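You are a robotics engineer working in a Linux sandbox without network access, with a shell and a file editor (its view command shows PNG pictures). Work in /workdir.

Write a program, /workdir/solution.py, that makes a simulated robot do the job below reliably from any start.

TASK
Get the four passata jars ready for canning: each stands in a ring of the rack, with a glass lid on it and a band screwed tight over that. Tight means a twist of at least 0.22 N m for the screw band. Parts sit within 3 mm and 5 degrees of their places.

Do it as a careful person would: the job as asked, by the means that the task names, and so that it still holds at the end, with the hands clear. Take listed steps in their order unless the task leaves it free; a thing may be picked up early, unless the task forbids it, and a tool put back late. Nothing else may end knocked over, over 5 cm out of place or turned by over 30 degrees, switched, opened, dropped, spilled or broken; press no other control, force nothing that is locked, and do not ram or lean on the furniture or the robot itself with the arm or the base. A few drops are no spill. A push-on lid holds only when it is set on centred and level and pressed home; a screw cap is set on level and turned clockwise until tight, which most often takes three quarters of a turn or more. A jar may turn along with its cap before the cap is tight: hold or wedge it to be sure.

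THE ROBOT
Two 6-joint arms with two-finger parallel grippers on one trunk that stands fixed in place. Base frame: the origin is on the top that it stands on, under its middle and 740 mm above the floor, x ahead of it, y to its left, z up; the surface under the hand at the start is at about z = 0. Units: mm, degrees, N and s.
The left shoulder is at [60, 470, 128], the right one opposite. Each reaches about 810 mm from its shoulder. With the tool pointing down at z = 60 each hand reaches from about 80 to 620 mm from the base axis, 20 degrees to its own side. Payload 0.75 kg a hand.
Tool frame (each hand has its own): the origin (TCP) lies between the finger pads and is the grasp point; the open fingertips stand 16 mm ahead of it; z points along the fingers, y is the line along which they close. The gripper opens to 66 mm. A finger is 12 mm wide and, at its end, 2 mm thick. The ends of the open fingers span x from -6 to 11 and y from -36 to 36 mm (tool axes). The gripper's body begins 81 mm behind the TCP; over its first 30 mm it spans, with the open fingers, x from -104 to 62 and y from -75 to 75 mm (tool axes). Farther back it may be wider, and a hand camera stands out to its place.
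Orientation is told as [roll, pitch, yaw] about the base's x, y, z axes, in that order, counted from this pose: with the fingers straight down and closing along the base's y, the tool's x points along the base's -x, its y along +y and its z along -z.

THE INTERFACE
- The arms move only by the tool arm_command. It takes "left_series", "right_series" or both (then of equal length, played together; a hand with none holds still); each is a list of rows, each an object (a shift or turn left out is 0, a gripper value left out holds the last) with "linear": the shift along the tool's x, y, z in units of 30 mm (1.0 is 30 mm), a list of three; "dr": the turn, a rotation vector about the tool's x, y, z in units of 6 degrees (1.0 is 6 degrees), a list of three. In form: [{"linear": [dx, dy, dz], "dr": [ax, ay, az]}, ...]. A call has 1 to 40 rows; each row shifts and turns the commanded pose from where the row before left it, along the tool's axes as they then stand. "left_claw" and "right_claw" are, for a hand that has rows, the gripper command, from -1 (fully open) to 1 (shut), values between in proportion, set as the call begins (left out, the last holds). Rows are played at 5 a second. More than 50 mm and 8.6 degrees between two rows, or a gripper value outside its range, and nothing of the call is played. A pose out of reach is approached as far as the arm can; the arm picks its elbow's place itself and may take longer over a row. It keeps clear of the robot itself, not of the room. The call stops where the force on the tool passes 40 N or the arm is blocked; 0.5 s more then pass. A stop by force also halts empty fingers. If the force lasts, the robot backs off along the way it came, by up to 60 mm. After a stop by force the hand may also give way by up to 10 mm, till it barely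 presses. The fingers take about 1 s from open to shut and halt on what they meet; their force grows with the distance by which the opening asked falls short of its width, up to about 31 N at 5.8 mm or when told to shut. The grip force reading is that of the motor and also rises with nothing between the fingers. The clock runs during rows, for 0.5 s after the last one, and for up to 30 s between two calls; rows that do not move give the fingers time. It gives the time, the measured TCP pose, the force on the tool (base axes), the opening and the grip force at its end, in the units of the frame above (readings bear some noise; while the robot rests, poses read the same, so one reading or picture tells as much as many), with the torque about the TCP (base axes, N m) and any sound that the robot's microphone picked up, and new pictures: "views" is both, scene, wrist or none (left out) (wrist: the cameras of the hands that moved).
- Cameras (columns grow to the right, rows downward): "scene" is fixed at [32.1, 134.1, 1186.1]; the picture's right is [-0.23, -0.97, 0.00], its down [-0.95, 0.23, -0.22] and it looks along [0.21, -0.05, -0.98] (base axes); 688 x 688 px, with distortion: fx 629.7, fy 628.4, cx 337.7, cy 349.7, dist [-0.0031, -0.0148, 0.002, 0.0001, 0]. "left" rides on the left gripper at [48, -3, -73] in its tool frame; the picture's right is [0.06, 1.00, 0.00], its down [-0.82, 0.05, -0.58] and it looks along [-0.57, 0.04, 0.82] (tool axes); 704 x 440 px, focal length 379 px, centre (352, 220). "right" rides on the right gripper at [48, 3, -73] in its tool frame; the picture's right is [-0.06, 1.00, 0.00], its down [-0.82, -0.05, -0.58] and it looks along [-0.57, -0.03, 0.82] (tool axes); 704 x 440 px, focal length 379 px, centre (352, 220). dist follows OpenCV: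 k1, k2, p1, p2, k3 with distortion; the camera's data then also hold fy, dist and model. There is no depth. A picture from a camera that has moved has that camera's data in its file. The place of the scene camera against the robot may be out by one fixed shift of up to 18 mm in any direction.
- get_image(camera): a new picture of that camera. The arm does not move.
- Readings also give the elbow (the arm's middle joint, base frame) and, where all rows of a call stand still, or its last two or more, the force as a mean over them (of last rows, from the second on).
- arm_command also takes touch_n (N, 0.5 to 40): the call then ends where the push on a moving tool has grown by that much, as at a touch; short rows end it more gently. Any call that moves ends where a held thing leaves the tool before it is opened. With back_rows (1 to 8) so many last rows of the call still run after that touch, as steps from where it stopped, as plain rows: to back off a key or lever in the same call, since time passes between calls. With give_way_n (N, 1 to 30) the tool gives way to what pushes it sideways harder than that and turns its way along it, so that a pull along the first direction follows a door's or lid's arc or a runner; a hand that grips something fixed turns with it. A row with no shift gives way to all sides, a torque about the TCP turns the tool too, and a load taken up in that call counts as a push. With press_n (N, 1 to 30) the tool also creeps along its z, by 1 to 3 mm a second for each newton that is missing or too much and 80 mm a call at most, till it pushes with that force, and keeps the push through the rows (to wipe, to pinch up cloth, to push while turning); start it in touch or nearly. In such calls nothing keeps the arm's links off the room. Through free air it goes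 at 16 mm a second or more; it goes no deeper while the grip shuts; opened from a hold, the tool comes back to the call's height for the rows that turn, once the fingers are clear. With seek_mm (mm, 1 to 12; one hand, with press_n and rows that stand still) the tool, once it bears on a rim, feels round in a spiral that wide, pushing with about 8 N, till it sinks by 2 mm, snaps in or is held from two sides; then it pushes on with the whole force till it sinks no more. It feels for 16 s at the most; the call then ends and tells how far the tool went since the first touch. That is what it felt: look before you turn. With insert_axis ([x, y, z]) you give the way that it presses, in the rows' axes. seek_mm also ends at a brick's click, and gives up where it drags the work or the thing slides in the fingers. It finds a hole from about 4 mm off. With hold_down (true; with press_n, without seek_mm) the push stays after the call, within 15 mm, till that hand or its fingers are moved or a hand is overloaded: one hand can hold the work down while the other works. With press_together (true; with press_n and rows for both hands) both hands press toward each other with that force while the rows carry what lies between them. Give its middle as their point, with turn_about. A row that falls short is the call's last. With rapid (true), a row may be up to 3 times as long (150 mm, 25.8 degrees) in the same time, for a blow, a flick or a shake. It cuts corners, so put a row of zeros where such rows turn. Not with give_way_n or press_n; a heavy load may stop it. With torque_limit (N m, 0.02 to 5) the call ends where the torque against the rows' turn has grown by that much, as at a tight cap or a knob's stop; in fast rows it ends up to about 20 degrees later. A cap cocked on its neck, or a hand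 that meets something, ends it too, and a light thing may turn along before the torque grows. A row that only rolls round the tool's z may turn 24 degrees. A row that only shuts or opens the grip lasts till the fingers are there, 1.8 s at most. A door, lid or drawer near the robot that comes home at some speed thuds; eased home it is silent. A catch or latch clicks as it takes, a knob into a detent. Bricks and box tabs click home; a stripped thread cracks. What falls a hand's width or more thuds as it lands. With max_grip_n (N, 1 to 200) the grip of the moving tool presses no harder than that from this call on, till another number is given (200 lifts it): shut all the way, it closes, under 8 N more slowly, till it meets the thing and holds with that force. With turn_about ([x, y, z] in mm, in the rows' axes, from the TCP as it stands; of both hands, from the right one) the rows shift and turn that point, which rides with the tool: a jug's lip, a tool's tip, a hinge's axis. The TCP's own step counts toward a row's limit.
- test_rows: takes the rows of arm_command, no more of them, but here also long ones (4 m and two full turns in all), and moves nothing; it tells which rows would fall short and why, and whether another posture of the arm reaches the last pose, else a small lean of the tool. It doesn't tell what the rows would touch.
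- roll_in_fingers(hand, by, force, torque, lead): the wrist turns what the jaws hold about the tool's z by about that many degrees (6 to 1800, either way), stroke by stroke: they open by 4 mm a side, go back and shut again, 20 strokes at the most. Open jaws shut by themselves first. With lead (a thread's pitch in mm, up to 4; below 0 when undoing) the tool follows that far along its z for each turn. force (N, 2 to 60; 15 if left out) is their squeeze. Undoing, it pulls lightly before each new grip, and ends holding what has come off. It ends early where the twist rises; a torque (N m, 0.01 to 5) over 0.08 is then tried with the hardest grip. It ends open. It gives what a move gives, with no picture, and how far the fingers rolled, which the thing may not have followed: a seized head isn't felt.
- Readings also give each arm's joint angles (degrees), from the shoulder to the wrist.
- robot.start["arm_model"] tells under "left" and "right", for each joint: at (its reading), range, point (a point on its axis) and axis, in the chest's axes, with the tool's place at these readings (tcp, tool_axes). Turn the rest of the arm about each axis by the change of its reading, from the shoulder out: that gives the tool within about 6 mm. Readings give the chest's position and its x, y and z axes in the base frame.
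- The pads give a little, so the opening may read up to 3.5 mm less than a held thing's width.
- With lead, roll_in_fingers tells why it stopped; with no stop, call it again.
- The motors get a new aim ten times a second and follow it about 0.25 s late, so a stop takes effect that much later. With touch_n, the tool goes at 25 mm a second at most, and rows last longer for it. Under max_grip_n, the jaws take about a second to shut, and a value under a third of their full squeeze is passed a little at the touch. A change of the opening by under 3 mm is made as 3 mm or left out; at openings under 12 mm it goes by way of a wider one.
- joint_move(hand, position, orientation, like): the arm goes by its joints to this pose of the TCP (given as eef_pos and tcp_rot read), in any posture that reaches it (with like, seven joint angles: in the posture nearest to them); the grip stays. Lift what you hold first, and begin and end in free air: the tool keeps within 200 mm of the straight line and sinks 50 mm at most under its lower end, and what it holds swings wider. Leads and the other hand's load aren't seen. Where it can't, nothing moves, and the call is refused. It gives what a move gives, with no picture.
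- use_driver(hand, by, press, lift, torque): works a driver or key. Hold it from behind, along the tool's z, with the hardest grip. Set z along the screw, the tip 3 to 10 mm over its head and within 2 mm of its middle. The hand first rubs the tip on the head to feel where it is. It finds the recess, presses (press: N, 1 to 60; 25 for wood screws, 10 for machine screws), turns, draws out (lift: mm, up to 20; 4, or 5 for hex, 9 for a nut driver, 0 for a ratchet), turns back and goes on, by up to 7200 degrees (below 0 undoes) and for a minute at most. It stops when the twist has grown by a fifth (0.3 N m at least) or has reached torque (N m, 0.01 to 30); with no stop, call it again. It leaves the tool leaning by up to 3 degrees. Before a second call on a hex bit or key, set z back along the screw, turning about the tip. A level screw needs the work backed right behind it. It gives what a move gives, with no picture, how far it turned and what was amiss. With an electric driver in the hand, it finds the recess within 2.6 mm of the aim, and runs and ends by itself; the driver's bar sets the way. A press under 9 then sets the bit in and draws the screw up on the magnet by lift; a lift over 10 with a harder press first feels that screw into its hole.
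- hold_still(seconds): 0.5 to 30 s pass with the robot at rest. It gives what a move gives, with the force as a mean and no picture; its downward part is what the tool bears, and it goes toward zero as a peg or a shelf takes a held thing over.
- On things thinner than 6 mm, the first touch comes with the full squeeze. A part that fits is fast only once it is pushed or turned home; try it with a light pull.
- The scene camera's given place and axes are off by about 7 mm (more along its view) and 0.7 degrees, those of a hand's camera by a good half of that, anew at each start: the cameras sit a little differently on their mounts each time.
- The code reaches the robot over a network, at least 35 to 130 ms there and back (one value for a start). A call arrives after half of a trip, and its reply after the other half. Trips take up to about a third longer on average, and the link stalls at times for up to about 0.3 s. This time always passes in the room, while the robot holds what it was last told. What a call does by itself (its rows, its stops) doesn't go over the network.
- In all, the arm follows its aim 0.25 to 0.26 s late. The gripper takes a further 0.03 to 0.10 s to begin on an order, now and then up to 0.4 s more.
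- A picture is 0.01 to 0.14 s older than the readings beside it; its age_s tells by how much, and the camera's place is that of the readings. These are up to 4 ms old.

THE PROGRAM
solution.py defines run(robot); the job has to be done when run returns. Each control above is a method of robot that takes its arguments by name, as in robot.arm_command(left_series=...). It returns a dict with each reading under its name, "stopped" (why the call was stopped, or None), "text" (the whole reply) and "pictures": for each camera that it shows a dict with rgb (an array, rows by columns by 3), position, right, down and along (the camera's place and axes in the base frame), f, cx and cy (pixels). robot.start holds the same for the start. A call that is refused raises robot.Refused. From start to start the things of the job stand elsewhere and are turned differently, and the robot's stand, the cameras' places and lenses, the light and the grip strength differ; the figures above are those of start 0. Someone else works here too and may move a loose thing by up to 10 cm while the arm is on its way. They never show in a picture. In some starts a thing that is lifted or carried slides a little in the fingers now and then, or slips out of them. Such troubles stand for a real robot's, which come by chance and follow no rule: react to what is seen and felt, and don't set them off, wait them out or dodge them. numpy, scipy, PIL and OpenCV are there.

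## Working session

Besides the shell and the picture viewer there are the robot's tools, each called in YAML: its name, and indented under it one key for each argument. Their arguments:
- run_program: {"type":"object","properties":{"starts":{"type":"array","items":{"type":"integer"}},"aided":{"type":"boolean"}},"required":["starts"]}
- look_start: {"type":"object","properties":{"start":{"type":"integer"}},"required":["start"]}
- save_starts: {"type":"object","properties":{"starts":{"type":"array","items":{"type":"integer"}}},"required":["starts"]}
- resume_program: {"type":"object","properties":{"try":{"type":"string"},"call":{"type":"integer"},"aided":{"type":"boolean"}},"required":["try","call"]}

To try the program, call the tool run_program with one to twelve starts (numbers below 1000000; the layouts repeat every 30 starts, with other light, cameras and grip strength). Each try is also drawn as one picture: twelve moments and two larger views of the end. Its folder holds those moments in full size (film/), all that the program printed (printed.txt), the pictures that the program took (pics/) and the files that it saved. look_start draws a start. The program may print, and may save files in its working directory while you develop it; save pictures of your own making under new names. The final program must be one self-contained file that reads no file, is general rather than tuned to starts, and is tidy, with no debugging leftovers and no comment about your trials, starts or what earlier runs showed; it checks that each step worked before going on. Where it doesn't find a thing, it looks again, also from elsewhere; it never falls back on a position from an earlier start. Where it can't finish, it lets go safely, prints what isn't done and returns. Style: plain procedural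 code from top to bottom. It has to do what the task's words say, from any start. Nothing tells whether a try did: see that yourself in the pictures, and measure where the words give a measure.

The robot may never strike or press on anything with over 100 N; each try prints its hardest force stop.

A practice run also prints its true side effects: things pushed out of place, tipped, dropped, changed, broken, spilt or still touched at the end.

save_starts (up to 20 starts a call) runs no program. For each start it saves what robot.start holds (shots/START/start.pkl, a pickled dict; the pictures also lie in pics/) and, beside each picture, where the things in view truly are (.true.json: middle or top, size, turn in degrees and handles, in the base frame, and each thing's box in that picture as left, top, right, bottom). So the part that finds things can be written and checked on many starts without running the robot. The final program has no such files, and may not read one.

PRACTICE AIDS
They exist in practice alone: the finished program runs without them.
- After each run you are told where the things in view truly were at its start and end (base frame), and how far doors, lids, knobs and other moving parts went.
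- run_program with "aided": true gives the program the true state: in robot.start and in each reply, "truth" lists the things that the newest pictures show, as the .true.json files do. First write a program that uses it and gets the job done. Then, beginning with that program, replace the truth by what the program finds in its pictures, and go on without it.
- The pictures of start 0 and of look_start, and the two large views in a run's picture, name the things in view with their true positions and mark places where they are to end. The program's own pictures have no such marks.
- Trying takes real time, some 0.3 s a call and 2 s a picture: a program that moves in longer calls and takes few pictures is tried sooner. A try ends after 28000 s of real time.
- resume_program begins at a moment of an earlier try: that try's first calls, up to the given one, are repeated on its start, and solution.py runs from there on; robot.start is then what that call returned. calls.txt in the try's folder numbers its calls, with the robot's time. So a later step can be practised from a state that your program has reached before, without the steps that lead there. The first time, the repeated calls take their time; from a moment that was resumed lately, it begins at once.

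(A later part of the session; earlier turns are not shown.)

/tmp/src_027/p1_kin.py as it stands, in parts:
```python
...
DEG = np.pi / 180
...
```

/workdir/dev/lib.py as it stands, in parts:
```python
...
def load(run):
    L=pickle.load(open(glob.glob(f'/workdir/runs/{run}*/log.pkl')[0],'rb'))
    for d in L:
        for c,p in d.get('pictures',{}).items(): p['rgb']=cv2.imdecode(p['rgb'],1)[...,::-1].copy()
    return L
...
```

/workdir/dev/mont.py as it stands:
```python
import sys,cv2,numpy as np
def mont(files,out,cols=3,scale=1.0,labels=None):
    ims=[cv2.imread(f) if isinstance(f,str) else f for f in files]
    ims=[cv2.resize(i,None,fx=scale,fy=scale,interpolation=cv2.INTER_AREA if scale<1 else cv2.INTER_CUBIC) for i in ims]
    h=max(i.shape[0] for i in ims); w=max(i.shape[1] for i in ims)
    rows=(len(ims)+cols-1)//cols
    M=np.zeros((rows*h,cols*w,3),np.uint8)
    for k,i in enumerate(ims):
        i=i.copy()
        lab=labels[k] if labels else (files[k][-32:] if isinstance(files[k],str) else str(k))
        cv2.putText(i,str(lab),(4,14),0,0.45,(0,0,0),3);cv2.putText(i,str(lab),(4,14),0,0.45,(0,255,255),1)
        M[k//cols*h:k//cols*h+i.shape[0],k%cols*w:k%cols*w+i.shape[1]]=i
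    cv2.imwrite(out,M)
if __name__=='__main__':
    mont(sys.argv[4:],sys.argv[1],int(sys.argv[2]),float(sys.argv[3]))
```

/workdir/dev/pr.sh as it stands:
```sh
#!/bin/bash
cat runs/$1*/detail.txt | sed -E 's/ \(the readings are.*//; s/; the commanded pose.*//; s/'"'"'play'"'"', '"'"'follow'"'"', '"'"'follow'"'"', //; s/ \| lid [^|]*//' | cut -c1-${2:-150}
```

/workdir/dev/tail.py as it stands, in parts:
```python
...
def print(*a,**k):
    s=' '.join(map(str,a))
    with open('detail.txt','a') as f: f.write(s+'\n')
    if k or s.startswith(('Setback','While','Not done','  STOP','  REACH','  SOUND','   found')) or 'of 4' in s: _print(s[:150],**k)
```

run_program:
  starts: [39,46,48,51,52,53,54,55,56,57,58,59]
  aided: false

```text
start 39: the program ran to its end; ended at 1944 s after 909 calls; force stops 0; side effects: none; picture: runs/027_start39/film.png
truly, at the start (base frame, mm): canning rack middle [208.0, -76.0, 31.0], turned 80.0 degrees; passata jar middle [141.0, 136.0, 48.0], turned 118.0 degrees; glass lid middle [403.0, -98.0, 8.0], turned 36.0 degrees; passata jar middle [267.0, 242.0, 48.0], turned 146.0 degrees; glass lid middle [347.0, -499.0, 8.0], turned -170.0 degrees; passata jar middle [298.0, 114.0, 48.0], turned -111.0 degrees; glass lid middle [175.0, -254.0, 8.0], turned -87.0 degrees; passata jar middle [431.0, 132.0, 48.0], turned -118.0 degrees; glass lid middle [523.0, -452.0, 8.0], turned 76.0 degrees; screw band middle [420.0, -298.0, 11.0], turned -159.0 degrees; screw band middle [172.0, -569.0, 11.0], turned -167.0 degrees; screw band middle [269.0, -350.0, 11.0], turned -6.0 degrees; screw band middle [90.0, -337.0, 11.0], turned -43.0 degrees; canner pot middle [595.0, 385.0, 80.0], turned -90.0 degrees
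truly, at the end (base frame, mm): canning rack middle [208.0, -76.0, 31.0], turned 80.0 degrees; passata jar middle [262.0, -37.0, 54.0], turned 162.0 degrees; glass lid middle [262.0, -37.0, 102.0], turned 139.0 degrees; passata jar middle [246.0, -128.0, 54.0], turned 165.0 degrees; glass lid middle [246.0, -128.0, 102.0], turned -30.0 degrees; passata jar middle [172.0, -24.0, 54.0], turned -52.0 degrees; glass lid middle [172.0, -24.0, 102.0], turned 14.0 degrees; passata jar middle [155.0, -112.0, 54.0], turned -113.0 degrees; glass lid middle [156.0, -112.0, 102.0], turned -161.0 degrees; screw band middle [246.0, -128.0, 98.0], turned 86.0 degrees; screw band middle [155.0, -112.0, 98.0], turned -52.0 degrees; screw band middle [172.0, -24.0, 98.0], turned -55.0 degrees; screw band middle [262.0, -37.0, 98.0], turned -28.0 degrees; canner pot middle [595.0, 385.0, 80.0], turned -90.0 degrees
  STOP t 534.4 call 236 ['play', 'follow', 'follow', 'move', 'lift', 'g'] stopped in row 7 (left hand): the held thing left the tool; the commanded po
Setback: the left arm was stopped: stopped in row 7 (left hand): the held thing left the tool; the commanded pose is now the measured one
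   found again band [123.6, 85.6, 103.0] False True t 559.6 
4 of 4 jars stand closed in the rack.

start 46: the program ran to its end; ended at 1908 s after 907 calls; force stops 0; side effects: none; picture: runs/027_start46/film.png
truly, at the start (base frame, mm): canning rack middle [341.0, 22.0, 31.0], turned -179.0 degrees; passata jar middle [143.0, 189.0, 48.0], turned -89.0 degrees; glass lid middle [154.0, -132.0, 8.0], turned 164.0 degrees; passata jar middle [354.0, 229.0, 48.0], turned -163.0 degrees; glass lid middle [152.0, 33.0, 8.0], turned 59.0 degrees; passata jar middle [238.0, 202.0, 48.0], turned 84.0 degrees; glass lid middle [264.0, -223.0, 8.0], turned 120.0 degrees; passata jar middle [348.0, 379.0, 48.0], turned -158.0 degrees; glass lid middle [166.0, -356.0, 8.0], turned 46.0 degrees; screw band middle [358.0, -154.0, 11.0], turned -111.0 degrees; screw band middle [366.0, -417.0, 11.0], turned 138.0 degrees; screw band middle [502.0, -300.0, 11.0], turned -113.0 degrees; screw band middle [408.0, -258.0, 11.0], turned 110.0 degrees; canner load leaflet middle [602.0, -22.0, 133.0], turned -93.0 degrees
truly, at the end (base frame, mm): canning rack middle [341.0, 22.0, 31.0], turned -179.0 degrees; passata jar middle [388.0, -23.0, 54.0], turned -46.0 degrees; glass lid middle [388.0, -23.0, 102.0], turned -149.0 degrees; passata jar middle [296.0, -24.0, 54.0], turned -175.0 degrees; glass lid middle [386.0, 67.0, 102.0], turned 98.0 degrees; passata jar middle [386.0, 68.0, 54.0], turned 168.0 degrees; glass lid middle [296.0, -24.0, 102.0], turned 180.0 degrees; passata jar middle [296.0, 66.0, 54.0], turned -118.0 degrees; glass lid middle [296.0, 67.0, 102.0], turned 176.0 degrees; screw band middle [388.0, -23.0, 98.0], turned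 117.0 degrees; screw band middle [296.0, 66.0, 98.0], turned 117.0 degrees; screw band middle [296.0, -24.0, 98.0], turned -82.0 degrees; screw band middle [386.0, 68.0, 98.0], turned 37.0 degrees; canner pot middle [595.0, 435.0, 80.0], turned -90.0 degrees
Setback: a jar is not where it was
   found again jar [403.0, 217.0, 95.0] False True t 1102.1 
4 of 4 jars stand closed in the rack.

start 48: the program ran to its end; ended at 1914 s after 918 calls; force stops 0; side effects: none; picture: runs/027_start48/film.png
truly, at the start (base frame, mm): canning rack middle [364.0, 23.0, 31.0], turned -98.0 degrees; passata jar middle [313.0, 427.0, 48.0], turned -6.0 degrees; glass lid middle [24.0, -297.0, 8.0], turned 26.0 degrees; glass lid middle [333.0, -302.0, 8.0], turned 137.0 degrees; passata jar middle [335.0, 204.0, 48.0], turned 49.0 degrees; glass lid middle [105.0, -244.0, 8.0], turned 52.0 degrees; passata jar middle [195.0, 252.0, 48.0], turned 138.0 degrees; glass lid middle [485.0, -266.0, 8.0], turned -160.0 degrees; screw band middle [147.0, -108.0, 11.0], turned 112.0 degrees; screw band middle [364.0, -149.0, 11.0], turned 52.0 degrees; screw band middle [476.0, -373.0, 11.0], turned 26.0 degrees; screw band middle [319.0, -458.0, 11.0], turned 73.0 degrees; canner load leaflet middle [613.0, 13.0, 133.0], turned -91.0 degrees
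truly, at the end (base frame, mm): canning rack middle [364.0, 23.0, 31.0], turned -98.0 degrees; passata jar middle [325.0, 74.0, 54.0], turned 9.0 degrees; glass lid middle [416.0, 61.0, 102.0], turned 97.0 degrees; passata jar middle [312.0, -15.0, 54.0], turned -157.0 degrees; glass lid middle [312.0, -16.0, 102.0], turned -150.0 degrees; passata jar middle [416.0, 61.0, 54.0], turned 113.0 degrees; glass lid middle [404.0, -28.0, 102.0], turned 94.0 degrees; passata jar middle [404.0, -28.0, 54.0], turned 166.0 degrees; glass lid middle [326.0, 74.0, 102.0], turned -82.0 degrees; screw band middle [404.0, -28.0, 98.0], turned -39.0 degrees; screw band middle [416.0, 61.0, 98.0], turned -69.0 degrees; screw band middle [325.0, 74.0, 98.0], turned -15.0 degrees; screw band middle [312.0, -15.0, 98.0], turned -7.0 degrees; canner pot middle [595.0, 485.0, 80.0], turned -90.0 degrees
4 of 4 jars stand closed in the rack.

start 51: the program ran to its end; ended at 1900 s after 884 calls; force stops 0; side effects: none; picture: runs/027_start51/film.png
truly, at the start (base frame, mm): canning rack middle [336.0, 34.0, 31.0], turned -100.0 degrees; passata jar middle [66.0, 198.0, 48.0], turned 170.0 degrees; glass lid middle [49.0, -163.0, 8.0], turned 106.0 degrees; passata jar middle [189.0, 282.0, 48.0], turned -11.0 degrees; glass lid middle [441.0, -441.0, 8.0], turned 56.0 degrees; passata jar middle [131.0, -6.0, 48.0], turned 168.0 degrees; glass lid middle [294.0, -417.0, 8.0], turned 89.0 degrees; passata jar middle [334.0, 250.0, 48.0], turned 38.0 degrees; glass lid middle [318.0, -141.0, 8.0], turned -31.0 degrees; screw band middle [500.0, -281.0, 11.0], turned -128.0 degrees; screw band middle [221.0, -226.0, 11.0], turned -83.0 degrees; screw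 band middle [349.0, -246.0, 11.0], turned -137.0 degrees; screw band middle [418.0, -136.0, 11.0], turned 97.0 degrees; canner load leaflet middle [597.0, 47.0, 133.0], turned -94.0 degrees
truly, at the end (base frame, mm): canning rack middle [336.0, 34.0, 31.0], turned -100.0 degrees; passata jar middle [390.0, 71.0, 54.0], turned -88.0 degrees; glass lid middle [374.0, -19.0, 102.0], turned 132.0 degrees; passata jar middle [282.0, -4.0, 54.0], turned 4.0 degrees; glass lid middle [299.0, 85.0, 102.0], turned -129.0 degrees; passata jar middle [374.0, -19.0, 54.0], turned -132.0 degrees; glass lid middle [283.0, -4.0, 102.0], turned -168.0 degrees; passata jar middle [299.0, 86.0, 54.0], turned 99.0 degrees; glass lid middle [389.0, 72.0, 102.0], turned 25.0 degrees; screw band middle [299.0, 86.0, 98.0], turned -173.0 degrees; screw band middle [374.0, -19.0, 98.0], turned 154.0 degrees; screw band middle [282.0, -4.0, 98.0], turned 96.0 degrees; screw band middle [390.0, 71.0, 98.0], turned -67.0 degrees; canner pot middle [595.0, 485.0, 80.0], turned -90.0 degrees
Setback: a jar is not where it was
   found again jar [103.0, -62.0, 95.0] False True t 319.1 
4 of 4 jars stand closed in the rack.

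start 52: the program ran to its end; ended at 2058 s after 971 calls; force stops 0; side effects: none; picture: runs/027_start52/film.png
truly, at the start (base frame, mm): canning rack middle [352.0, -47.0, 31.0], turned -83.0 degrees; passata jar middle [293.0, 128.0, 48.0], turned 21.0 degrees; glass lid middle [301.0, -378.0, 8.0], turned -141.0 degrees; passata jar middle [177.0, 320.0, 48.0], turned 63.0 degrees; glass lid middle [380.0, -315.0, 8.0], turned 100.0 degrees; passata jar middle [89.0, 145.0, 48.0], turned 108.0 degrees; glass lid middle [504.0, -486.0, 8.0], turned -6.0 degrees; passata jar middle [394.0, 168.0, 48.0], turned 93.0 degrees; glass lid middle [48.0, -289.0, 8.0], turned -90.0 degrees; screw band middle [392.0, -469.0, 11.0], turned 111.0 degrees; screw band middle [430.0, -239.0, 11.0], turned -163.0 degrees; screw band middle [306.0, -268.0, 11.0], turned 2.0 degrees; screw band middle [231.0, -494.0, 11.0], turned 108.0 degrees; canner load leaflet middle [607.0, -67.0, 133.0], turned -92.0 degrees
truly, at the end (base frame, mm): canning rack middle [352.0, -47.0, 31.0], turned -83.0 degrees; passata jar middle [300.0, -7.0, 54.0], turned 28.0 degrees; glass lid middle [404.0, -86.0, 102.0], turned -41.0 degrees; passata jar middle [313.0, -98.0, 54.0], turned 91.0 degrees; glass lid middle [300.0, -8.0, 102.0], turned -180.0 degrees; passata jar middle [392.0, 5.0, 54.0], turned -145.0 degrees; glass lid middle [313.0, -98.0, 102.0], turned 122.0 degrees; passata jar middle [404.0, -87.0, 54.0], turned 99.0 degrees; glass lid middle [391.0, 5.0, 102.0], turned -20.0 degrees; screw band middle [313.0, -98.0, 98.0], turned 59.0 degrees; screw band middle [300.0, -7.0, 98.0], turned -32.0 degrees; screw band middle [392.0, 5.0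, 98.0], turned -25.0 degrees; screw band middle [404.0, -87.0, 98.0], turned 51.0 degrees; canner pot middle [595.0, 385.0, 80.0], turned -90.0 degrees
  STOP t 8.3 call 3 ['play', 'follow', 'follow', 'move', 'travel', 'park'] stopped in row 26 (left hand): the arm was blocked; the commanded pose is n
While clearing the hands: the left arm was stopped: stopped in row 26 (left hand): the arm was blocked; the commanded pose is now the measured one
  STOP t 279.1 call 124 ['play', 'follow', 'follow', 'move', 'travel', 'go_to'] stopped in row 6 (left hand): the held thing left the tool; the comman
Setback: the left arm was stopped: stopped in row 6 (left hand): the held thing left the tool; the commanded pose is now the measured one
   found again jar [208.7, 129.8, 28.0] lying True t 307.6 
   found standing [122.0, 129.0, 96.3] 
  STOP t 701.8 call 315 ['play', 'follow', 'follow', 'move', 'lift', 'g'] stopped in row 7 (left hand): the held thing left the tool; the commanded po
Setback: the left arm was stopped: stopped in row 7 (left hand): the held thing left the tool; the commanded pose is now the measured one
   found again band [160.4, -11.1, 103.0] False True t 736.3 
  STOP t 1190.3 call 555 ['play', 'follow', 'follow', 'move', 'travel', 'go_to'] stopped in row 6 (left hand): the held thing left the tool; the comma
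Setback: the left arm was stopped: stopped in row 6 (left hand): the held thing left the tool; the commanded pose is now the measured one
   found again jar [401.2, 159.9, 95.0] False True t 1221.8 
Setback: a jar is not where it was
   found again jar [226.0, 235.0, 95.0] False True t 1651.1 
4 of 4 jars stand closed in the rack.

start 53: the program ran to its end; ended at 1951 s after 925 calls; force stops 0; side effects: none; picture: runs/027_start53/film.png
truly, at the start (base frame, mm): canning rack middle [279.0, 149.0, 31.0], turned -99.0 degrees; passata jar middle [320.0, 533.0, 48.0], turned 156.0 degrees; glass lid middle [433.0, -68.0, 8.0], turned 86.0 degrees; passata jar middle [209.0, 327.0, 48.0], turned 159.0 degrees; passata jar middle [413.0, 326.0, 48.0], turned 157.0 degrees; glass lid middle [69.0, -120.0, 8.0], turned -40.0 degrees; passata jar middle [358.0, 424.0, 48.0], turned 59.0 degrees; glass lid middle [81.0, -242.0, 8.0], turned 80.0 degrees; screw band middle [408.0, -145.0, 11.0], turned -162.0 degrees; screw band middle [264.0, -252.0, 11.0], turned -20.0 degrees; screw band middle [282.0, -137.0, 11.0], turned 7.0 degrees; screw band middle [292.0, -361.0, 11.0], turned -155.0 degrees; canner load leaflet middle [592.0, 121.0, 133.0], turned -87.0 degrees
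truly, at the end (base frame, mm): canning rack middle [279.0, 149.0, 31.0], turned -99.0 degrees; passata jar middle [242.0, 201.0, 54.0], turned -135.0 degrees; glass lid middle [332.0, 185.0, 102.0], turned 171.0 degrees; passata jar middle [318.0, 96.0, 54.0], turned -146.0 degrees; glass lid middle [241.0, 201.0, 102.0], turned -102.0 degrees; passata jar middle [226.0, 109.0, 54.0], turned -159.0 degrees; glass lid middle [318.0, 96.0, 102.0], turned 41.0 degrees; passata jar middle [333.0, 185.0, 54.0], turned 90.0 degrees; glass lid middle [226.0, 110.0, 102.0], turned 172.0 degrees; screw band middle [333.0, 185.0, 98.0], turned 145.0 degrees; screw band middle [226.0, 109.0, 98.0], turned -83.0 degrees; screw band middle [318.0, 96.0, 98.0], turned -82.0 degrees; screw band middle [242.0, 201.0, 98.0], turned -130.0 degrees; canner pot middle [595.0, 585.0, 80.0], turned -90.0 degrees
Setback: the left arm cannot reach [246. 200. 156.]
4 of 4 jars stand closed in the rack.

start 54: the program ran to its end; ended at 1851 s after 912 calls; force stops 0; side effects: none; picture: runs/027_start54/film.png
truly, at the start (base frame, mm): canning rack middle [349.0, 59.0, 31.0], turned 174.0 degrees; passata jar middle [156.0, 135.0, 48.0], turned 164.0 degrees; glass lid middle [253.0, -121.0, 8.0], turned 116.0 degrees; passata jar middle [238.0, 254.0, 48.0], turned -77.0 degrees; glass lid middle [419.0, -275.0, 8.0], turned -168.0 degrees; passata jar middle [383.0, 338.0, 48.0], turned 32.0 degrees; glass lid middle [139.0, 51.0, 8.0], turned -9.0 degrees; passata jar middle [265.0, 546.0, 48.0], turned 88.0 degrees; glass lid middle [218.0, -245.0, 8.0], turned -144.0 degrees; screw band middle [136.0, -86.0, 11.0], turned 104.0 degrees; screw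 band middle [187.0, -371.0, 11.0], turned 70.0 degrees; screw band middle [341.0, -231.0, 11.0], turned 168.0 degrees; screw band middle [420.0, -167.0, 11.0], turned -81.0 degrees; canner load leaflet middle [605.0, 144.0, 133.0], turned -95.0 degrees
truly, at the end (base frame, mm): canning rack middle [349.0, 59.0, 31.0], turned 174.0 degrees; passata jar middle [391.0, 7.0, 54.0], turned -86.0 degrees; glass lid middle [297.0, 17.0, 102.0], turned -130.0 degrees; passata jar middle [298.0, 18.0, 54.0], turned -6.0 degrees; glass lid middle [309.0, 108.0, 102.0], turned -8.0 degrees; passata jar middle [400.0, 99.0, 54.0], turned 94.0 degrees; glass lid middle [391.0, 7.0, 102.0], turned 108.0 degrees; passata jar middle [309.0, 108.0, 54.0], turned 98.0 degrees; glass lid middle [401.0, 100.0, 102.0], turned -4.0 degrees; screw band middle [391.0, 7.0, 98.0], turned 2.0 degrees; screw band middle [309.0, 108.0, 98.0], turned 18.0 degrees; screw band middle [298.0, 18.0, 98.0], turned 142.0 degrees; screw band middle [400.0, 99.0, 98.0], turned -129.0 degrees; canner pot middle [595.0, 585.0, 80.0], turned -90.0 degrees
4 of 4 jars stand closed in the rack.

start 55: the program ran to its end; ended at 1862 s after 878 calls; force stops 0; side effects: none; picture: runs/027_start55/film.png
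truly, at the start (base frame, mm): canning rack middle [321.0, 32.0, 31.0], turned -178.0 degrees; passata jar middle [448.0, 203.0, 48.0], turned 149.0 degrees; glass lid middle [79.0, -90.0, 8.0], turned 132.0 degrees; passata jar middle [89.0, 302.0, 48.0], turned -148.0 degrees; glass lid middle [169.0, -90.0, 8.0], turned -84.0 degrees; passata jar middle [408.0, 408.0, 48.0], turned 61.0 degrees; glass lid middle [257.0, -186.0, 8.0], turned -73.0 degrees; passata jar middle [344.0, 274.0, 48.0], turned -47.0 degrees; glass lid middle [306.0, -329.0, 8.0], turned -29.0 degrees; screw band middle [558.0, -258.0, 11.0], turned -19.0 degrees; screw band middle [92.0, -226.0, 11.0], turned -40.0 degrees; screw band middle [320.0, -493.0, 11.0], turned -93.0 degrees; screw band middle [393.0, -207.0, 11.0], turned 139.0 degrees; canner load leaflet middle [599.0, 35.0, 133.0], turned -90.0 degrees
truly, at the end (base frame, mm): canning rack middle [322.0, 32.0, 31.0], turned -178.0 degrees; passata jar middle [278.0, -17.0, 54.0], turned 147.0 degrees; glass lid middle [367.0, 78.0, 102.0], turned -134.0 degrees; passata jar middle [369.0, -14.0, 54.0], turned -82.0 degrees; glass lid middle [369.0, -14.0, 102.0], turned -3.0 degrees; passata jar middle [274.0, 76.0, 54.0], turned 109.0 degrees; glass lid middle [278.0, -16.0, 102.0], turned -22.0 degrees; passata jar middle [366.0, 78.0, 54.0], turned -4.0 degrees; glass lid middle [274.0, 76.0, 102.0], turned 139.0 degrees; screw band middle [278.0, -17.0, 98.0], turned -29.0 degrees; screw band middle [369.0, -14.0, 98.0], turned 179.0 degrees; screw band middle [274.0, 76.0, 98.0], turned -93.0 degrees; screw band middle [366.0, 78.0, 98.0], turned 78.0 degrees; canner pot middle [595.0, 485.0, 80.0], turned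 -90.0 degrees
4 of 4 jars stand closed in the rack.

start 56: the program ran to its end; ended at 1883 s after 891 calls; force stops 0; side effects: none; picture: runs/027_start56/film.png
truly, at the start (base frame, mm): canning rack middle [361.0, 71.0, 31.0], turned 89.0 degrees; passata jar middle [348.0, 418.0, 48.0], turned -180.0 degrees; glass lid middle [281.0, -355.0, 8.0], turned 41.0 degrees; passata jar middle [348.0, 246.0, 48.0], turned 15.0 degrees; glass lid middle [418.0, -485.0, 8.0], turned -22.0 degrees; passata jar middle [199.0, 159.0, 48.0], turned 142.0 degrees; glass lid middle [263.0, -438.0, 8.0], turned -148.0 degrees; passata jar middle [399.0, 335.0, 48.0], turned 132.0 degrees; glass lid middle [294.0, -210.0, 8.0], turned -83.0 degrees; screw band middle [415.0, -175.0, 11.0], turned 100.0 degrees; screw band middle [152.0, -102.0, 11.0], turned -105.0 degrees; screw band middle [292.0, -115.0, 11.0], turned 117.0 degrees; screw band middle [457.0, -283.0, 11.0], turned -115.0 degrees; canner load leaflet middle [601.0, 31.0, 133.0], turned -94.0 degrees
truly, at the end (base frame, mm): canning rack middle [361.0, 71.0, 31.0], turned 89.0 degrees; passata jar middle [315.0, 117.0, 54.0], turned -145.0 degrees; glass lid middle [315.0, 26.0, 102.0], turned 176.0 degrees; passata jar middle [316.0, 26.0, 54.0], turned 75.0 degrees; glass lid middle [315.0, 117.0, 102.0], turned 162.0 degrees; passata jar middle [407.0, 24.0, 54.0], turned -137.0 degrees; glass lid middle [406.0, 116.0, 102.0], turned 11.0 degrees; passata jar middle [407.0, 116.0, 54.0], turned 168.0 degrees; glass lid middle [406.0, 24.0, 102.0], turned 39.0 degrees; screw band middle [407.0, 116.0, 98.0], turned 28.0 degrees; screw band middle [407.0, 24.0,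 98.0], turned 160.0 degrees; screw band middle [316.0, 26.0, 98.0], turned 52.0 degrees; screw band middle [315.0, 117.0, 98.0], turned -161.0 degrees; canner pot middle [595.0, 485.0, 80.0], turned -90.0 degrees
4 of 4 jars stand closed in the rack.

start 57: the program ran to its end; ended at 1801 s after 869 calls; force stops 0; side effects: none; picture: runs/027_start57/film.png
truly, at the start (base frame, mm): canning rack middle [333.0, 84.0, 31.0], turned -90.0 degrees; passata jar middle [284.0, 282.0, 48.0], turned -98.0 degrees; glass lid middle [172.0, -180.0, 8.0], turned 48.0 degrees; passata jar middle [154.0, 107.0, 48.0], turned 25.0 degrees; glass lid middle [120.0, -33.0, 8.0], turned 13.0 degrees; passata jar middle [28.0, 121.0, 48.0], turned -75.0 degrees; glass lid middle [238.0, -387.0, 8.0], turned 72.0 degrees; passata jar middle [190.0, 299.0, 48.0], turned 103.0 degrees; glass lid middle [418.0, -104.0, 8.0], turned -167.0 degrees; screw band middle [286.0, -111.0, 11.0], turned 120.0 degrees; screw band middle [337.0, -405.0, 11.0], turned 67.0 degrees; screw band middle [325.0, -289.0, 11.0], turned 177.0 degrees; screw band middle [174.0, -268.0, 11.0], turned 24.0 degrees; canner load leaflet middle [613.0, 57.0, 133.0], turned -93.0 degrees
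truly, at the end (base frame, mm): canning rack middle [333.0, 84.0, 31.0], turned -90.0 degrees; passata jar middle [288.0, 129.0, 54.0], turned -22.0 degrees; glass lid middle [287.0, 37.0, 102.0], turned 168.0 degrees; passata jar middle [379.0, 39.0, 54.0], turned 116.0 degrees; glass lid middle [378.0, 39.0, 102.0], turned 140.0 degrees; passata jar middle [288.0, 37.0, 54.0], turned 23.0 degrees; glass lid middle [287.0, 130.0, 102.0], turned -119.0 degrees; passata jar middle [379.0, 130.0, 54.0], turned -174.0 degrees; glass lid middle [379.0, 130.0, 102.0], turned -26.0 degrees; screw band middle [379.0, 39.0, 98.0], turned 40.0 degrees; screw band middle [288.0, 129.0, 98.0], turned 48.0 degrees; screw band middle [379.0, 130.0, 98.0], turned 130.0 degrees; screw band middle [288.0, 37.0, 98.0], turned -49.0 degrees; canner pot middle [595.0, 485.0, 80.0], turned -90.0 degrees
4 of 4 jars stand closed in the rack.

start 58: the program ran to its end; ended at 1859 s after 894 calls; force stops 0; side effects: none; picture: runs/027_start58/film.png
truly, at the start (base frame, mm): canning rack middle [367.0, 148.0, 31.0], turned 177.0 degrees; passata jar middle [293.0, 401.0, 48.0], turned -104.0 degrees; glass lid middle [21.0, -170.0, 8.0], turned 57.0 degrees; passata jar middle [52.0, 279.0, 48.0], turned -75.0 degrees; glass lid middle [332.0, -406.0, 8.0], turned 141.0 degrees; passata jar middle [425.0, 327.0, 48.0], turned 31.0 degrees; glass lid middle [144.0, -85.0, 8.0], turned 53.0 degrees; passata jar middle [393.0, 522.0, 48.0], turned -171.0 degrees; glass lid middle [424.0, -58.0, 8.0], turned 72.0 degrees; screw band middle [329.0, -34.0, 11.0], turned -123.0 degrees; screw band middle [205.0, -260.0, 11.0], turned -84.0 degrees; screw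 band middle [139.0, 33.0, 11.0], turned 69.0 degrees; screw band middle [570.0, -281.0, 11.0], turned -123.0 degrees; canner load leaflet middle [601.0, 117.0, 133.0], turned -87.0 degrees
truly, at the end (base frame, mm): canning rack middle [367.0, 148.0, 31.0], turned 177.0 degrees; passata jar middle [416.0, 191.0, 54.0], turned -65.0 degrees; glass lid middle [319.0, 103.0, 102.0], turned 133.0 degrees; passata jar middle [410.0, 100.0, 54.0], turned 32.0 degrees; glass lid middle [323.0, 195.0, 102.0], turned -57.0 degrees; passata jar middle [319.0, 104.0, 54.0], turned 82.0 degrees; glass lid middle [411.0, 100.0, 102.0], turned 48.0 degrees; passata jar middle [324.0, 195.0, 54.0], turned -159.0 degrees; glass lid middle [416.0, 191.0, 102.0], turned -175.0 degrees; screw band middle [410.0, 100.0, 98.0], turned -107.0 degrees; screw band middle [319.0, 104.0, 98.0], turned -165.0 degrees; screw band middle [416.0, 191.0, 98.0], turned -64.0 degrees; screw band middle [324.0, 195.0, 98.0], turned -152.0 degrees; canner pot middle [595.0, 585.0, 80.0], turned -90.0 degrees
Setback: a lid is not where it was
   found again lid [103.0, -26.0, 16.0] False True t 320.6 
4 of 4 jars stand closed in the rack.

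start 59: the program ran to its end; ended at 1998 s after 911 calls; force stops 0; side effects: none; picture: runs/027_start59/film.png
truly, at the start (base frame, mm): canning rack middle [284.0, 120.0, 31.0], turned -90.0 degrees; passata jar middle [108.0, 196.0, 48.0], turned 97.0 degrees; glass lid middle [223.0, -48.0, 8.0], turned -12.0 degrees; passata jar middle [377.0, 568.0, 48.0], turned 174.0 degrees; glass lid middle [448.0, -79.0, 8.0], turned -59.0 degrees; passata jar middle [404.0, 316.0, 48.0], turned -78.0 degrees; glass lid middle [483.0, -240.0, 8.0], turned -11.0 degrees; passata jar middle [249.0, 313.0, 48.0], turned -91.0 degrees; glass lid middle [53.0, -325.0, 8.0], turned -110.0 degrees; screw band middle [25.0, -171.0, 11.0], turned -174.0 degrees; screw band middle [287.0, -155.0, 11.0], turned -21.0 degrees; screw band middle [223.0, -280.0, 11.0], turned -10.0 degrees; screw band middle [127.0, -37.0, 11.0], turned -146.0 degrees; canner load leaflet middle [609.0, 59.0, 133.0], turned -92.0 degrees
truly, at the end (base frame, mm): canning rack middle [284.0, 120.0, 31.0], turned -90.0 degrees; passata jar middle [331.0, 74.0, 54.0], turned -160.0 degrees; glass lid middle [331.0, 74.0, 102.0], turned 98.0 degrees; passata jar middle [238.0, 165.0, 54.0], turned 180.0 degrees; glass lid middle [239.0, 73.0, 102.0], turned -60.0 degrees; passata jar middle [331.0, 166.0, 54.0], turned -17.0 degrees; glass lid middle [238.0, 166.0, 102.0], turned 150.0 degrees; passata jar middle [239.0, 73.0, 54.0], turned -48.0 degrees; glass lid middle [331.0, 166.0, 102.0], turned -9.0 degrees; screw band middle [331.0, 166.0, 98.0], turned 82.0 degrees; screw band middle [239.0, 73.0, 98.0], turned -94.0 degrees; screw band middle [238.0,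 165.0, 98.0], turned -67.0 degrees; screw band middle [331.0, 74.0, 98.0], turned 97.0 degrees; canner pot middle [595.0, 585.0, 80.0], turned -90.0 degrees
  STOP t 689.0 call 300 ['play', 'follow', 'follow', 'move', 'lift', 'g'] stopped in row 7 (left hand): the held thing left the tool; the commanded po
Setback: the left arm was stopped: stopped in row 7 (left hand): the held thing left the tool; the commanded pose is now the measured one
   found again jar [250.6, 316.5, 95.0] False True t 741.5 
4 of 4 jars stand closed in the rack.
```

```bash
cd /workdir; python3 - <<'E'
import sys; sys.path.insert(0,'dev')
from lib import *
L=pickle.load(open(glob.glob('runs/027_start52*/log.pkl')[0],'rb'))
for d in L[:9]:
    print(d['n'],d['call'],d['hand'],d['stack'][2:6],d.get('time'))
    for h in('left','right'):
        if h+'_eef_pos' in d: print('    ',h,d[h+'_eef_pos'],d[h+'_tcp_rot'],d[h+'_joint angles'],d[h+'_elbow'],d[h+'_contact_force'])
print(L[3]['text'][:1500]); print(L[3].get('goal')/DEG)
E
tail -12 runs/027_start52/printed.txt | cut -c1-200 | tail -3
```

```text
0 start right ['_run_code', '_run_module_as_main'] 0.0
     left [287.7, -15.1, 195.2] [2.1, 1.1, -0.6] [64.8, 53.0, 0.0, 10.5, 0.1, 118.9, 64.3] [177.2, 220.8, 261.0] [-0.5, 0.3, -1.1]
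     right [366.4, -454.3, 316.9] [0.0, 1.0, 0.0] [2.9, -7.1, 0.0, 80.9, 0.0, 107.2, 2.8] [81.9, -468.9, 432.9] [-0.7, -0.4, 0.6]
1 arm_command left ['recover', 'run', 'run', '<module>'] 1.2
     left [287.7, -15.5, 192.9] [2.3, 1.2, -0.5] [64.8, 53.6, 0.0, 9.8, 0.1, 119.2, 64.3] [178.0, 219.1, 258.0] [-0.3, 0.2, -1.0]
     right [366.1, -454.3, 316.9] [0.0, 1.1, 0.0] [2.9, -7.1, 0.0, 80.9, 0.0, 107.3, 2.8] [81.9, -468.9, 432.9] [-2.1, 0.5, -0.6]
2 joint_move left ['follow', 'follow', 'move', 'travel'] 2.1
     left [287.8, -15.6, 191.8] [2.4, 1.2, -0.5] [64.8, 53.9, 0.0, 9.3, 0.1, 119.4, 64.3] [177.8, 219.0, 256.0] [-0.4, -0.5, -0.2]
     right [366.1, -454.3, 317.0] [0.0, 1.1, 0.0] [2.9, -7.1, 0.0, 80.9, 0.0, 107.3, 2.8] [81.9, -468.9, 432.9] [-2.4, -0.2, 0.1]
3 arm_command left ['follow', 'move', 'travel', 'park'] 8.3
     left [489.4, 221.6, 301.9] [-4.1, -4.4, 7.8] [29.8, 45.3, 0.0, 1.9, 0.7, 126.8, 37.9] [281.1, 342.9, 296.8] [1.3, -0.4, 1.2]
     right [366.2, -454.3, 317.2] [0.0, 1.1, 0.1] [2.9, -7.0, 0.0, 80.8, 0.0, 107.4, 2.8] [81.9, -468.9, 432.9] [-1.5, -0.5, -1.5]
4 arm_command left ['recover', 'run', 'run', '<module>'] 9.5
     left [489.4, 221.5, 302.0] [-4.1, -4.5, 7.8] [29.8, 45.3, 0.0, 1.9, 0.7, 126.8, 37.9] [281.1, 342.9, 296.8] [1.5, 0.0, 0.6]
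     right [366.3, -454.3, 317.2] [0.0, 1.1, 0.1] [2.9, -7.0, 0.0, 80.8, 0.0, 107.4, 2.8] [81.9, -468.9, 432.9] [-1.0, -0.5, -1.0]
5 joint_move left ['follow', 'follow', 'move', 'travel'] 10.6
     left [488.5, 222.3, 306.3] [-4.3, -4.7, 7.8] [29.8, 43.7, 0.0, 4.3, 0.7, 125.8, 37.9] [277.2, 346.1, 304.0] [1.9, -1.9, 2.4]
     right [366.3, -454.3, 317.2] [0.0, 1.1, 0.1] [2.9, -7.0, 0.0, 80.8, 0.0, 107.4, 2.8] [81.9, -468.9, 432.9] [-1.0, -0.4, -0.6]
6 arm_command left ['follow', 'move', 'travel', 'park'] 14.8
     left [282.6, 528.9, 280.2] [-0.1, -0.3, 14.8] [-14.9, -23.7, 0.0, 103.5, 0.1, 99.9, -0.1] [-4.2, 453.0, 427.1] [0.3, -1.0, -1.3]
     right [366.4, -454.3, 317.3] [0.0, 1.1, 0.1] [2.9, -7.0, 0.0, 80.7, 0.0, 107.4, 2.8] [83.0, -468.8, 433.1] [-1.5, -0.8, 0.1]
7 arm_command right ['recover', 'run', 'run', '<module>'] 15.9
     left [282.6, 528.9, 280.2] [-0.1, -0.3, 14.8] [-15.0, -23.7, 0.0, 103.5, 0.1, 99.9, -0.1] [-4.2, 453.0, 427.1] [-0.3, 0.0, -0.1]
     right [366.4, -454.3, 317.3] [0.0, 1.1, 0.1] [2.9, -7.0, 0.0, 80.7, 0.0, 107.4, 2.8] [83.0, -468.8, 433.1] [-0.6, -0.7, -0.7]
8 joint_move right ['follow', 'follow', 'move', 'travel'] 16.7
     left [282.7, 528.9, 280.3] [-0.1, -0.3, 14.8] [-15.0, -23.7, 0.0, 103.5, 0.1, 99.9, -0.1] [-4.2, 453.0, 427.1] [-0.6, -0.1, -0.6]
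     right [365.6, -454.4, 317.4] [0.0, 1.3, 0.0] [2.9, -7.0, 0.0, 80.7, 0.0, 107.6, 2.8] [83.0, -468.8, 433.1] [-1.3, -0.4, -2.0]
time: 8.3
left_eef_pos: [489.4, 221.6, 301.9]
left_tcp_rot: [-4.1, -4.4, 7.8]
left_contact_force: [1.3, -0.4, 1.2]
left_ft_torque: [-0.03, -0.04, -0.01]
left_finger_gap: 66.1
left_finger_force: 0.1
left_joint angles: [29.8, 45.3, 0.0, 1.9, 0.7, 126.8, 37.9]
left_elbow: [281.1, 342.9, 296.8]
right_eef_pos: [366.2, -454.3, 317.2]
right_tcp_rot: [0.0, 1.1, 0.1]
right_contact_force: [-1.5, -0.5, -1.5]
right_ft_torque: [0.03, -0.05, -0.05]
right_finger_gap: 66.1
right_finger_force: 0.1
right_joint angles: [2.9, -7.0, 0.0, 80.8, 0.0, 107.4, 2.8]
right_elbow: [81.9, -468.9, 432.9]
left joints allow a turn about the tool's z of: [0.0, 0.0]
chest position: [0.1, 0.0, 128.0]
chest axes: [[1.0, 0.0, 0.0], [0.0, 1.0, 0.0], [0.0, 0.0, 1.0]]
stops so far: 1
stopped in row 26 (left hand): the arm was blocked; the commanded pose is now the measured one
[ 15.   -23.55 103.4    0.   100.16   0.  ]
Setback: a jar is not where it was
   found again jar [226.0, 235.0, 95.0] False True t 1651.1 
4 of 4 jars stand closed in the rack.
```

```bash
cd /workdir; dev/pr.sh 027_start53 170 | grep -n -B8 -A8 "Setback"; grep -h twist runs/027*/detail.txt | cut -c1-130
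```

```text
70-   measure 800 band banded [159.6, -7.7, 103.8] ([1.6, -0.3], 0.84)
71-t 1728.4 call 813 screwed [155.5, -7.4, 103.4]
72-   twist True [(0.13, -0.04), (0.13, -0.09), (0.27, -0.25), (0.51, -0.41), (0.49, -0.49)] 7 51.8
73-   hold 845 band [-3.1, -0.3, 0.6] -0.3
74-   lower 852 band over 0.4 lean 1.0 off [3.2, -1.1] Fz -0.5
75-t 1815.9 call 856 tight [157.9, -5.6, 103.0]
76-   take l band lean 0 gap 52.9
77-   hold 872 band [6.8, -0.1, 0.0] 46.5
78:Setback: the left arm cannot reach [246. 200. 156.]
79-   hold 878 band [-3.0, 0.4, 1.5] -24.5
80-   lower 885 band over 0.6 lean 0.2 off [0.2, -0.4] Fz 0.5
81-   take l band lean 1 gap 53.2
82-   lower 915 band over -0.1 lean 0.4 off [-0.6, -0.4] Fz 2.6
83-t 1941.3 call 921 racked [243.4, 203.0, 108.9]
84-4 of 4 jars stand closed in the rack.
   twist True [(-0.15, 0.24), (-0.17, 0.22), (-0.25, 0.26), (-0.42, 0.46), (-0.37, 0.39)] 6 52.0
   twist True [(-0.12, 0.13), (-0.09, 0.12), (-0.32, 0.35), (-0.32, 0.35)] 4 52.0
   twist True [(-0.14, 0.14), (-0.22, 0.24), (-0.3, 0.34), (-0.22, 0.25), (-0.47, 0.5)] 6 52.0
   twist True [(-0.05, 0.01), (-0.24, 0.22), (-0.31, 0.34), (-0.31, 0.37), (-0.3, 0.39)] 6 52.0
   twist True [(0.33, -0.3), (0.2, -0.21), (0.16, -0.17), (0.13, -0.16), (0.35, -0.32)] 6 51.8
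   twist True [(0.44, -0.41), (0.42, -0.35)] 2 52.8
   twist True [(0.37, -0.38), (0.38, -0.35)] 2 52.4
   twist True [(0.15, -0.18), (0.18, -0.17), (0.17, -0.16), (0.13, -0.09), (0.51, -0.48)] 6 51.8
   twist True [(0.42, -0.39), (0.2, -0.22), (0.23, -0.24), (0.41, -0.38)] 4 53.2
   twist True [(0.28, -0.24), (0.27, -0.23), (0.3, -0.22), (0.44, -0.37), (0.39, -0.35)] 8 51.8
   twist True [(0.0, 0.01), (0.14, -0.08), (0.44, -0.38), (0.25, -0.24), (0.53, -0.44)] 5 51.8
   twist True [(0.25, -0.22), (0.32, -0.31), (0.42, -0.36), (0.29, -0.26), (0.53, -0.5)] 7 51.8
   twist True [(0.21, -0.13), (-0.03, 0.01), (0.39, -0.33), (0.36, -0.31)] 4 51.6
   twist True [(0.13, -0.08), (0.31, -0.26), (0.37, -0.32), (0.33, -0.29), (0.6, -0.54)] 6 51.6
   twist True [(0.36, -0.31), (0.46, -0.41)] 2 53.4
   twist True [(0.45, -0.34), (0.29, -0.25), (0.49, -0.44)] 3 53.4
   twist True [(0.4, -0.4), (0.47, -0.45)] 2 52.6
   twist True [(0.12, -0.12), (0.27, -0.26), (0.47, -0.47)] 3 51.7
   twist True [(0.31, -0.28), (0.07, -0.05), (0.12, -0.1), (0.32, -0.24), (0.54, -0.44)] 7 51.7
   twist True [(0.24, -0.17), (0.32, -0.24), (0.26, -0.2), (0.31, -0.33), (0.51, -0.47)] 8 51.7
   twist True [(-0.32, 0.41), (-0.28, 0.3), (-0.29, 0.35), (-0.27, 0.36), (-0.49, 0.54)] 7 51.6
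   twist True [(0.19, -0.14), (0.14, -0.06), (0.45, -0.37), (0.35, -0.28), (0.37, -0.36)] 6 51.6
   twist True [(0.01, 0.03), (0.3, -0.27), (0.31, -0.25), (0.32, -0.25), (0.52, -0.48)] 6 51.6
   twist True [(0.13, -0.04), (0.13, -0.09), (0.27, -0.25), (0.51, -0.41), (0.49, -0.49)] 7 51.8
   twist True [(0.12, -0.16), (0.09, -0.09), (0.27, -0.24), (0.27, -0.26), (0.49, -0.51)] 11 51.9
   twist True [(0.33, -0.26), (0.22, -0.21), (0.2, -0.23), (0.28, -0.23), (0.52, -0.44)] 9 52.0
   twist True [(0.3, -0.27), (0.46, -0.38), (0.3, -0.28), (0.32, -0.33), (0.48, -0.43)] 9 52.0
   twist True [(0.16, -0.11), (0.08, -0.07), (0.39, -0.31), (0.23, -0.22), (0.45, -0.43)] 6 51.9
   twist True [(0.22, -0.2), (0.39, -0.31), (0.27, -0.26), (0.32, -0.34), (0.41, -0.41)] 8 51.8
   twist True [(0.04, -0.01), (0.08, -0.01), (0.31, -0.26), (0.15, -0.14), (0.53, -0.47)] 5 51.8
   twist True [(0.25, -0.2), (0.15, -0.12), (0.28, -0.21), (0.47, -0.46)] 4 51.8
   twist True [(0.22, -0.17), (0.14, -0.14), (0.32, -0.29), (0.38, -0.34), (0.57, -0.47)] 7 51.8
   twist True [(-0.07, 0.14), (-0.24, 0.17), (-0.24, 0.19), (-0.41, 0.5), (-0.33, 0.39)] 9 51.7
   twist True [(0.27, -0.2), (0.21, -0.2), (0.09, -0.08), (0.12, -0.11), (0.5, -0.42)] 7 51.7
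   twist True [(0.27, -0.24), (0.21, -0.2), (0.33, -0.29), (0.44, -0.4), (0.43, -0.38)] 7 51.7
   twist True [(0.36, -0.39), (0.24, -0.21), (0.37, -0.37)] 3 52.9
   twist True [(-0.19, 0.25), (-0.23, 0.29), (-0.24, 0.28), (-0.04, 0.05), (-0.34, 0.38)] 6 51.8
   twist True [(0.38, -0.36), (0.46, -0.45)] 2 52.6
   twist True [(0.4, -0.32), (0.4, -0.34)] 2 52.2
   twist True [(0.43, -0.4), (0.47, -0.45)] 2 52.6
   twist True [(0.02, 0.01), (0.1, -0.12), (0.28, -0.29), (0.4, -0.36), (0.41, -0.41)] 5 51.7
   twist True [(0.54, -0.45)] 1 51.7
   twist True [(0.12, -0.11), (0.35, -0.32), (0.28, -0.31), (0.23, -0.22), (0.56, -0.51)] 7 51.7
   twist True [(-0.02, 0.02), (0.17, -0.12), (0.32, -0.25), (0.24, -0.25), (0.55, -0.49)] 5 51.7
   twist True [(-0.02, -0.02), (-0.04, 0.07), (-0.24, 0.32), (-0.41, 0.5), (-0.38, 0.4)] 6 51.7
   twist True [(0.31, -0.23), (0.26, -0.22), (0.34, -0.32), (0.35, -0.34), (0.36, -0.36)] 7 51.8
   twist True [(0.29, -0.24), (0.01, -0.05), (0.08, -0.07), (0.39, -0.36), (0.36, -0.35)] 5 51.7
   twist True [(0.29, -0.23), (0.31, -0.27), (0.31, -0.3), (0.46, -0.43), (0.44, -0.4)] 10 51.7
```

```bash
cd /workdir; python3 dev/show.py 027_start53 c 858 886 | cut -c1-140; python3 dev/show.py 027_start53 $(python3 dev/show.py 027_start53 c 862 886 | grep PIC | cut -d' ' -f1)
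```

```text
858 l  travel views_of check_rack [294.8 392.  278.7] miss[0.3 0.7 1.3] F[1.6, -0.3, 0.5] g65.6
859 l PIC views_of check_rack stand_in_ring [294.8 392.  278.7]  
860 l  travel go_to approach [157.7   2.9 156.2] miss[1.  2.7 3.2] F[-0.6, 1.2, -0.3] g65.6
861 l PIC look_at approach take [157.7   2.9 156.2]  
862 l  step_to grip take [160.1  -7.1 127.4] miss[1.3 0.6 4.6] F[0.2, 0.2, 0.5] g65.6
863 l PIC look_at grip take [160.1  -7.1 127.4]  
864 l  step_to settle grip [158.7  -7.6 102.1] miss[-0.3  1.5  1.1] F[0.2, 1.9, -0.7] g65.6
865 l  step_to settle grip [159.2  -9.4 101.5] miss[ 0.2 -0.4  0.5] F[-0.4, 0.5, -0.3] g65.6
866 l  set_fingers grip take [159.2  -9.4 101.5]  F[0.6, 0.7, -0.3] g52.9
867 l  lift take stand_in_ring [160.1 -12.8 120.2] miss[ 0.4 -2.  -6.5] F[0.6, -3.5, -3.6] g52.9
868 l  travel go_to stand_in_ring [244.3 199.6 226.5] miss[-0.9 -1.6 -1.2] F[0.2, -1.3, -3.2] g52.9
869 l PIC stand_in_ring work _run_code [244.3 199.6 226.5]  
870 l  lower stand_in_ring [244.7 200.7 187.6] miss[-0.6 -0.5 -2.1] F[0.3, -0.2, -4.2] g52.9
871 l  step_to lower stand_in_ring [244.8 200.4 168. ] miss[-0.4 -0.8 -2.7] F[0.3, -0.7, -3.3] g52.9
872 l PIC lower stand_in_ring work [244.8 200.4 168. ]  
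873 r  set_fingers empty_hand recover [ 280.5 -528.6  282.9]  F[0.2, -0.3, -0.1] g65.9
874 l  set_fingers empty_hand recover [244.8 200.4 168. ]  F[1.0, 0.1, -3.4] g52.9
875 l  travel go_to put_on_table [166.7  -4.2 163.2] miss[2.1 0.9 0.7] F[-1.6, 1.8, -4.6] g51.6
876 l  lower put_on_table put_back [165.9  -3.9 159.3] miss[1.2 1.2 0.8] F[-2.6, 3.6, -5.0] g51.6
877 l  step_to lower put_on_table [166.   -4.3 140.1] miss[1.4 0.8 0.7] F[-0.9, 2.5, -3.4] g51.6
878 l PIC lower put_on_table put_back [166.   -4.3 140.1]  
879 l  step_to lower put_on_table [166.9  -7.  133.5] miss[ 0.7 -1.4 -5.2] F[0.9, -1.8, -3.4] g51.6
880 l  step_to lower put_on_table [166.4  -4.6 129.2] miss[ 0.3  1.  -2.5] F[-0.2, 0.0, -3.1] g51.6
881 l  step_to lower put_on_table [166.6  -5.7 125.9] miss[ 0.4 -0.1  1.2] F[0.3, 1.2, -4.4] g51.6
882 l  lower put_on_table put_back [166.5  -5.7 112.6] miss[ 0.4 -0.1  2.9] F[-1.0, 0.2, -3.8] g51.6
883 l PIC lower put_on_table put_back [166.5  -5.7 112.6]  
884 l  lower put_on_table put_back [166.1  -5.9 100.5] miss[-0.1 -0.3  5.8] F[-0.2, -1.1, 0.5] g51.6
885 l PIC lower put_on_table put_back [166.1  -5.9 100.5]  
```

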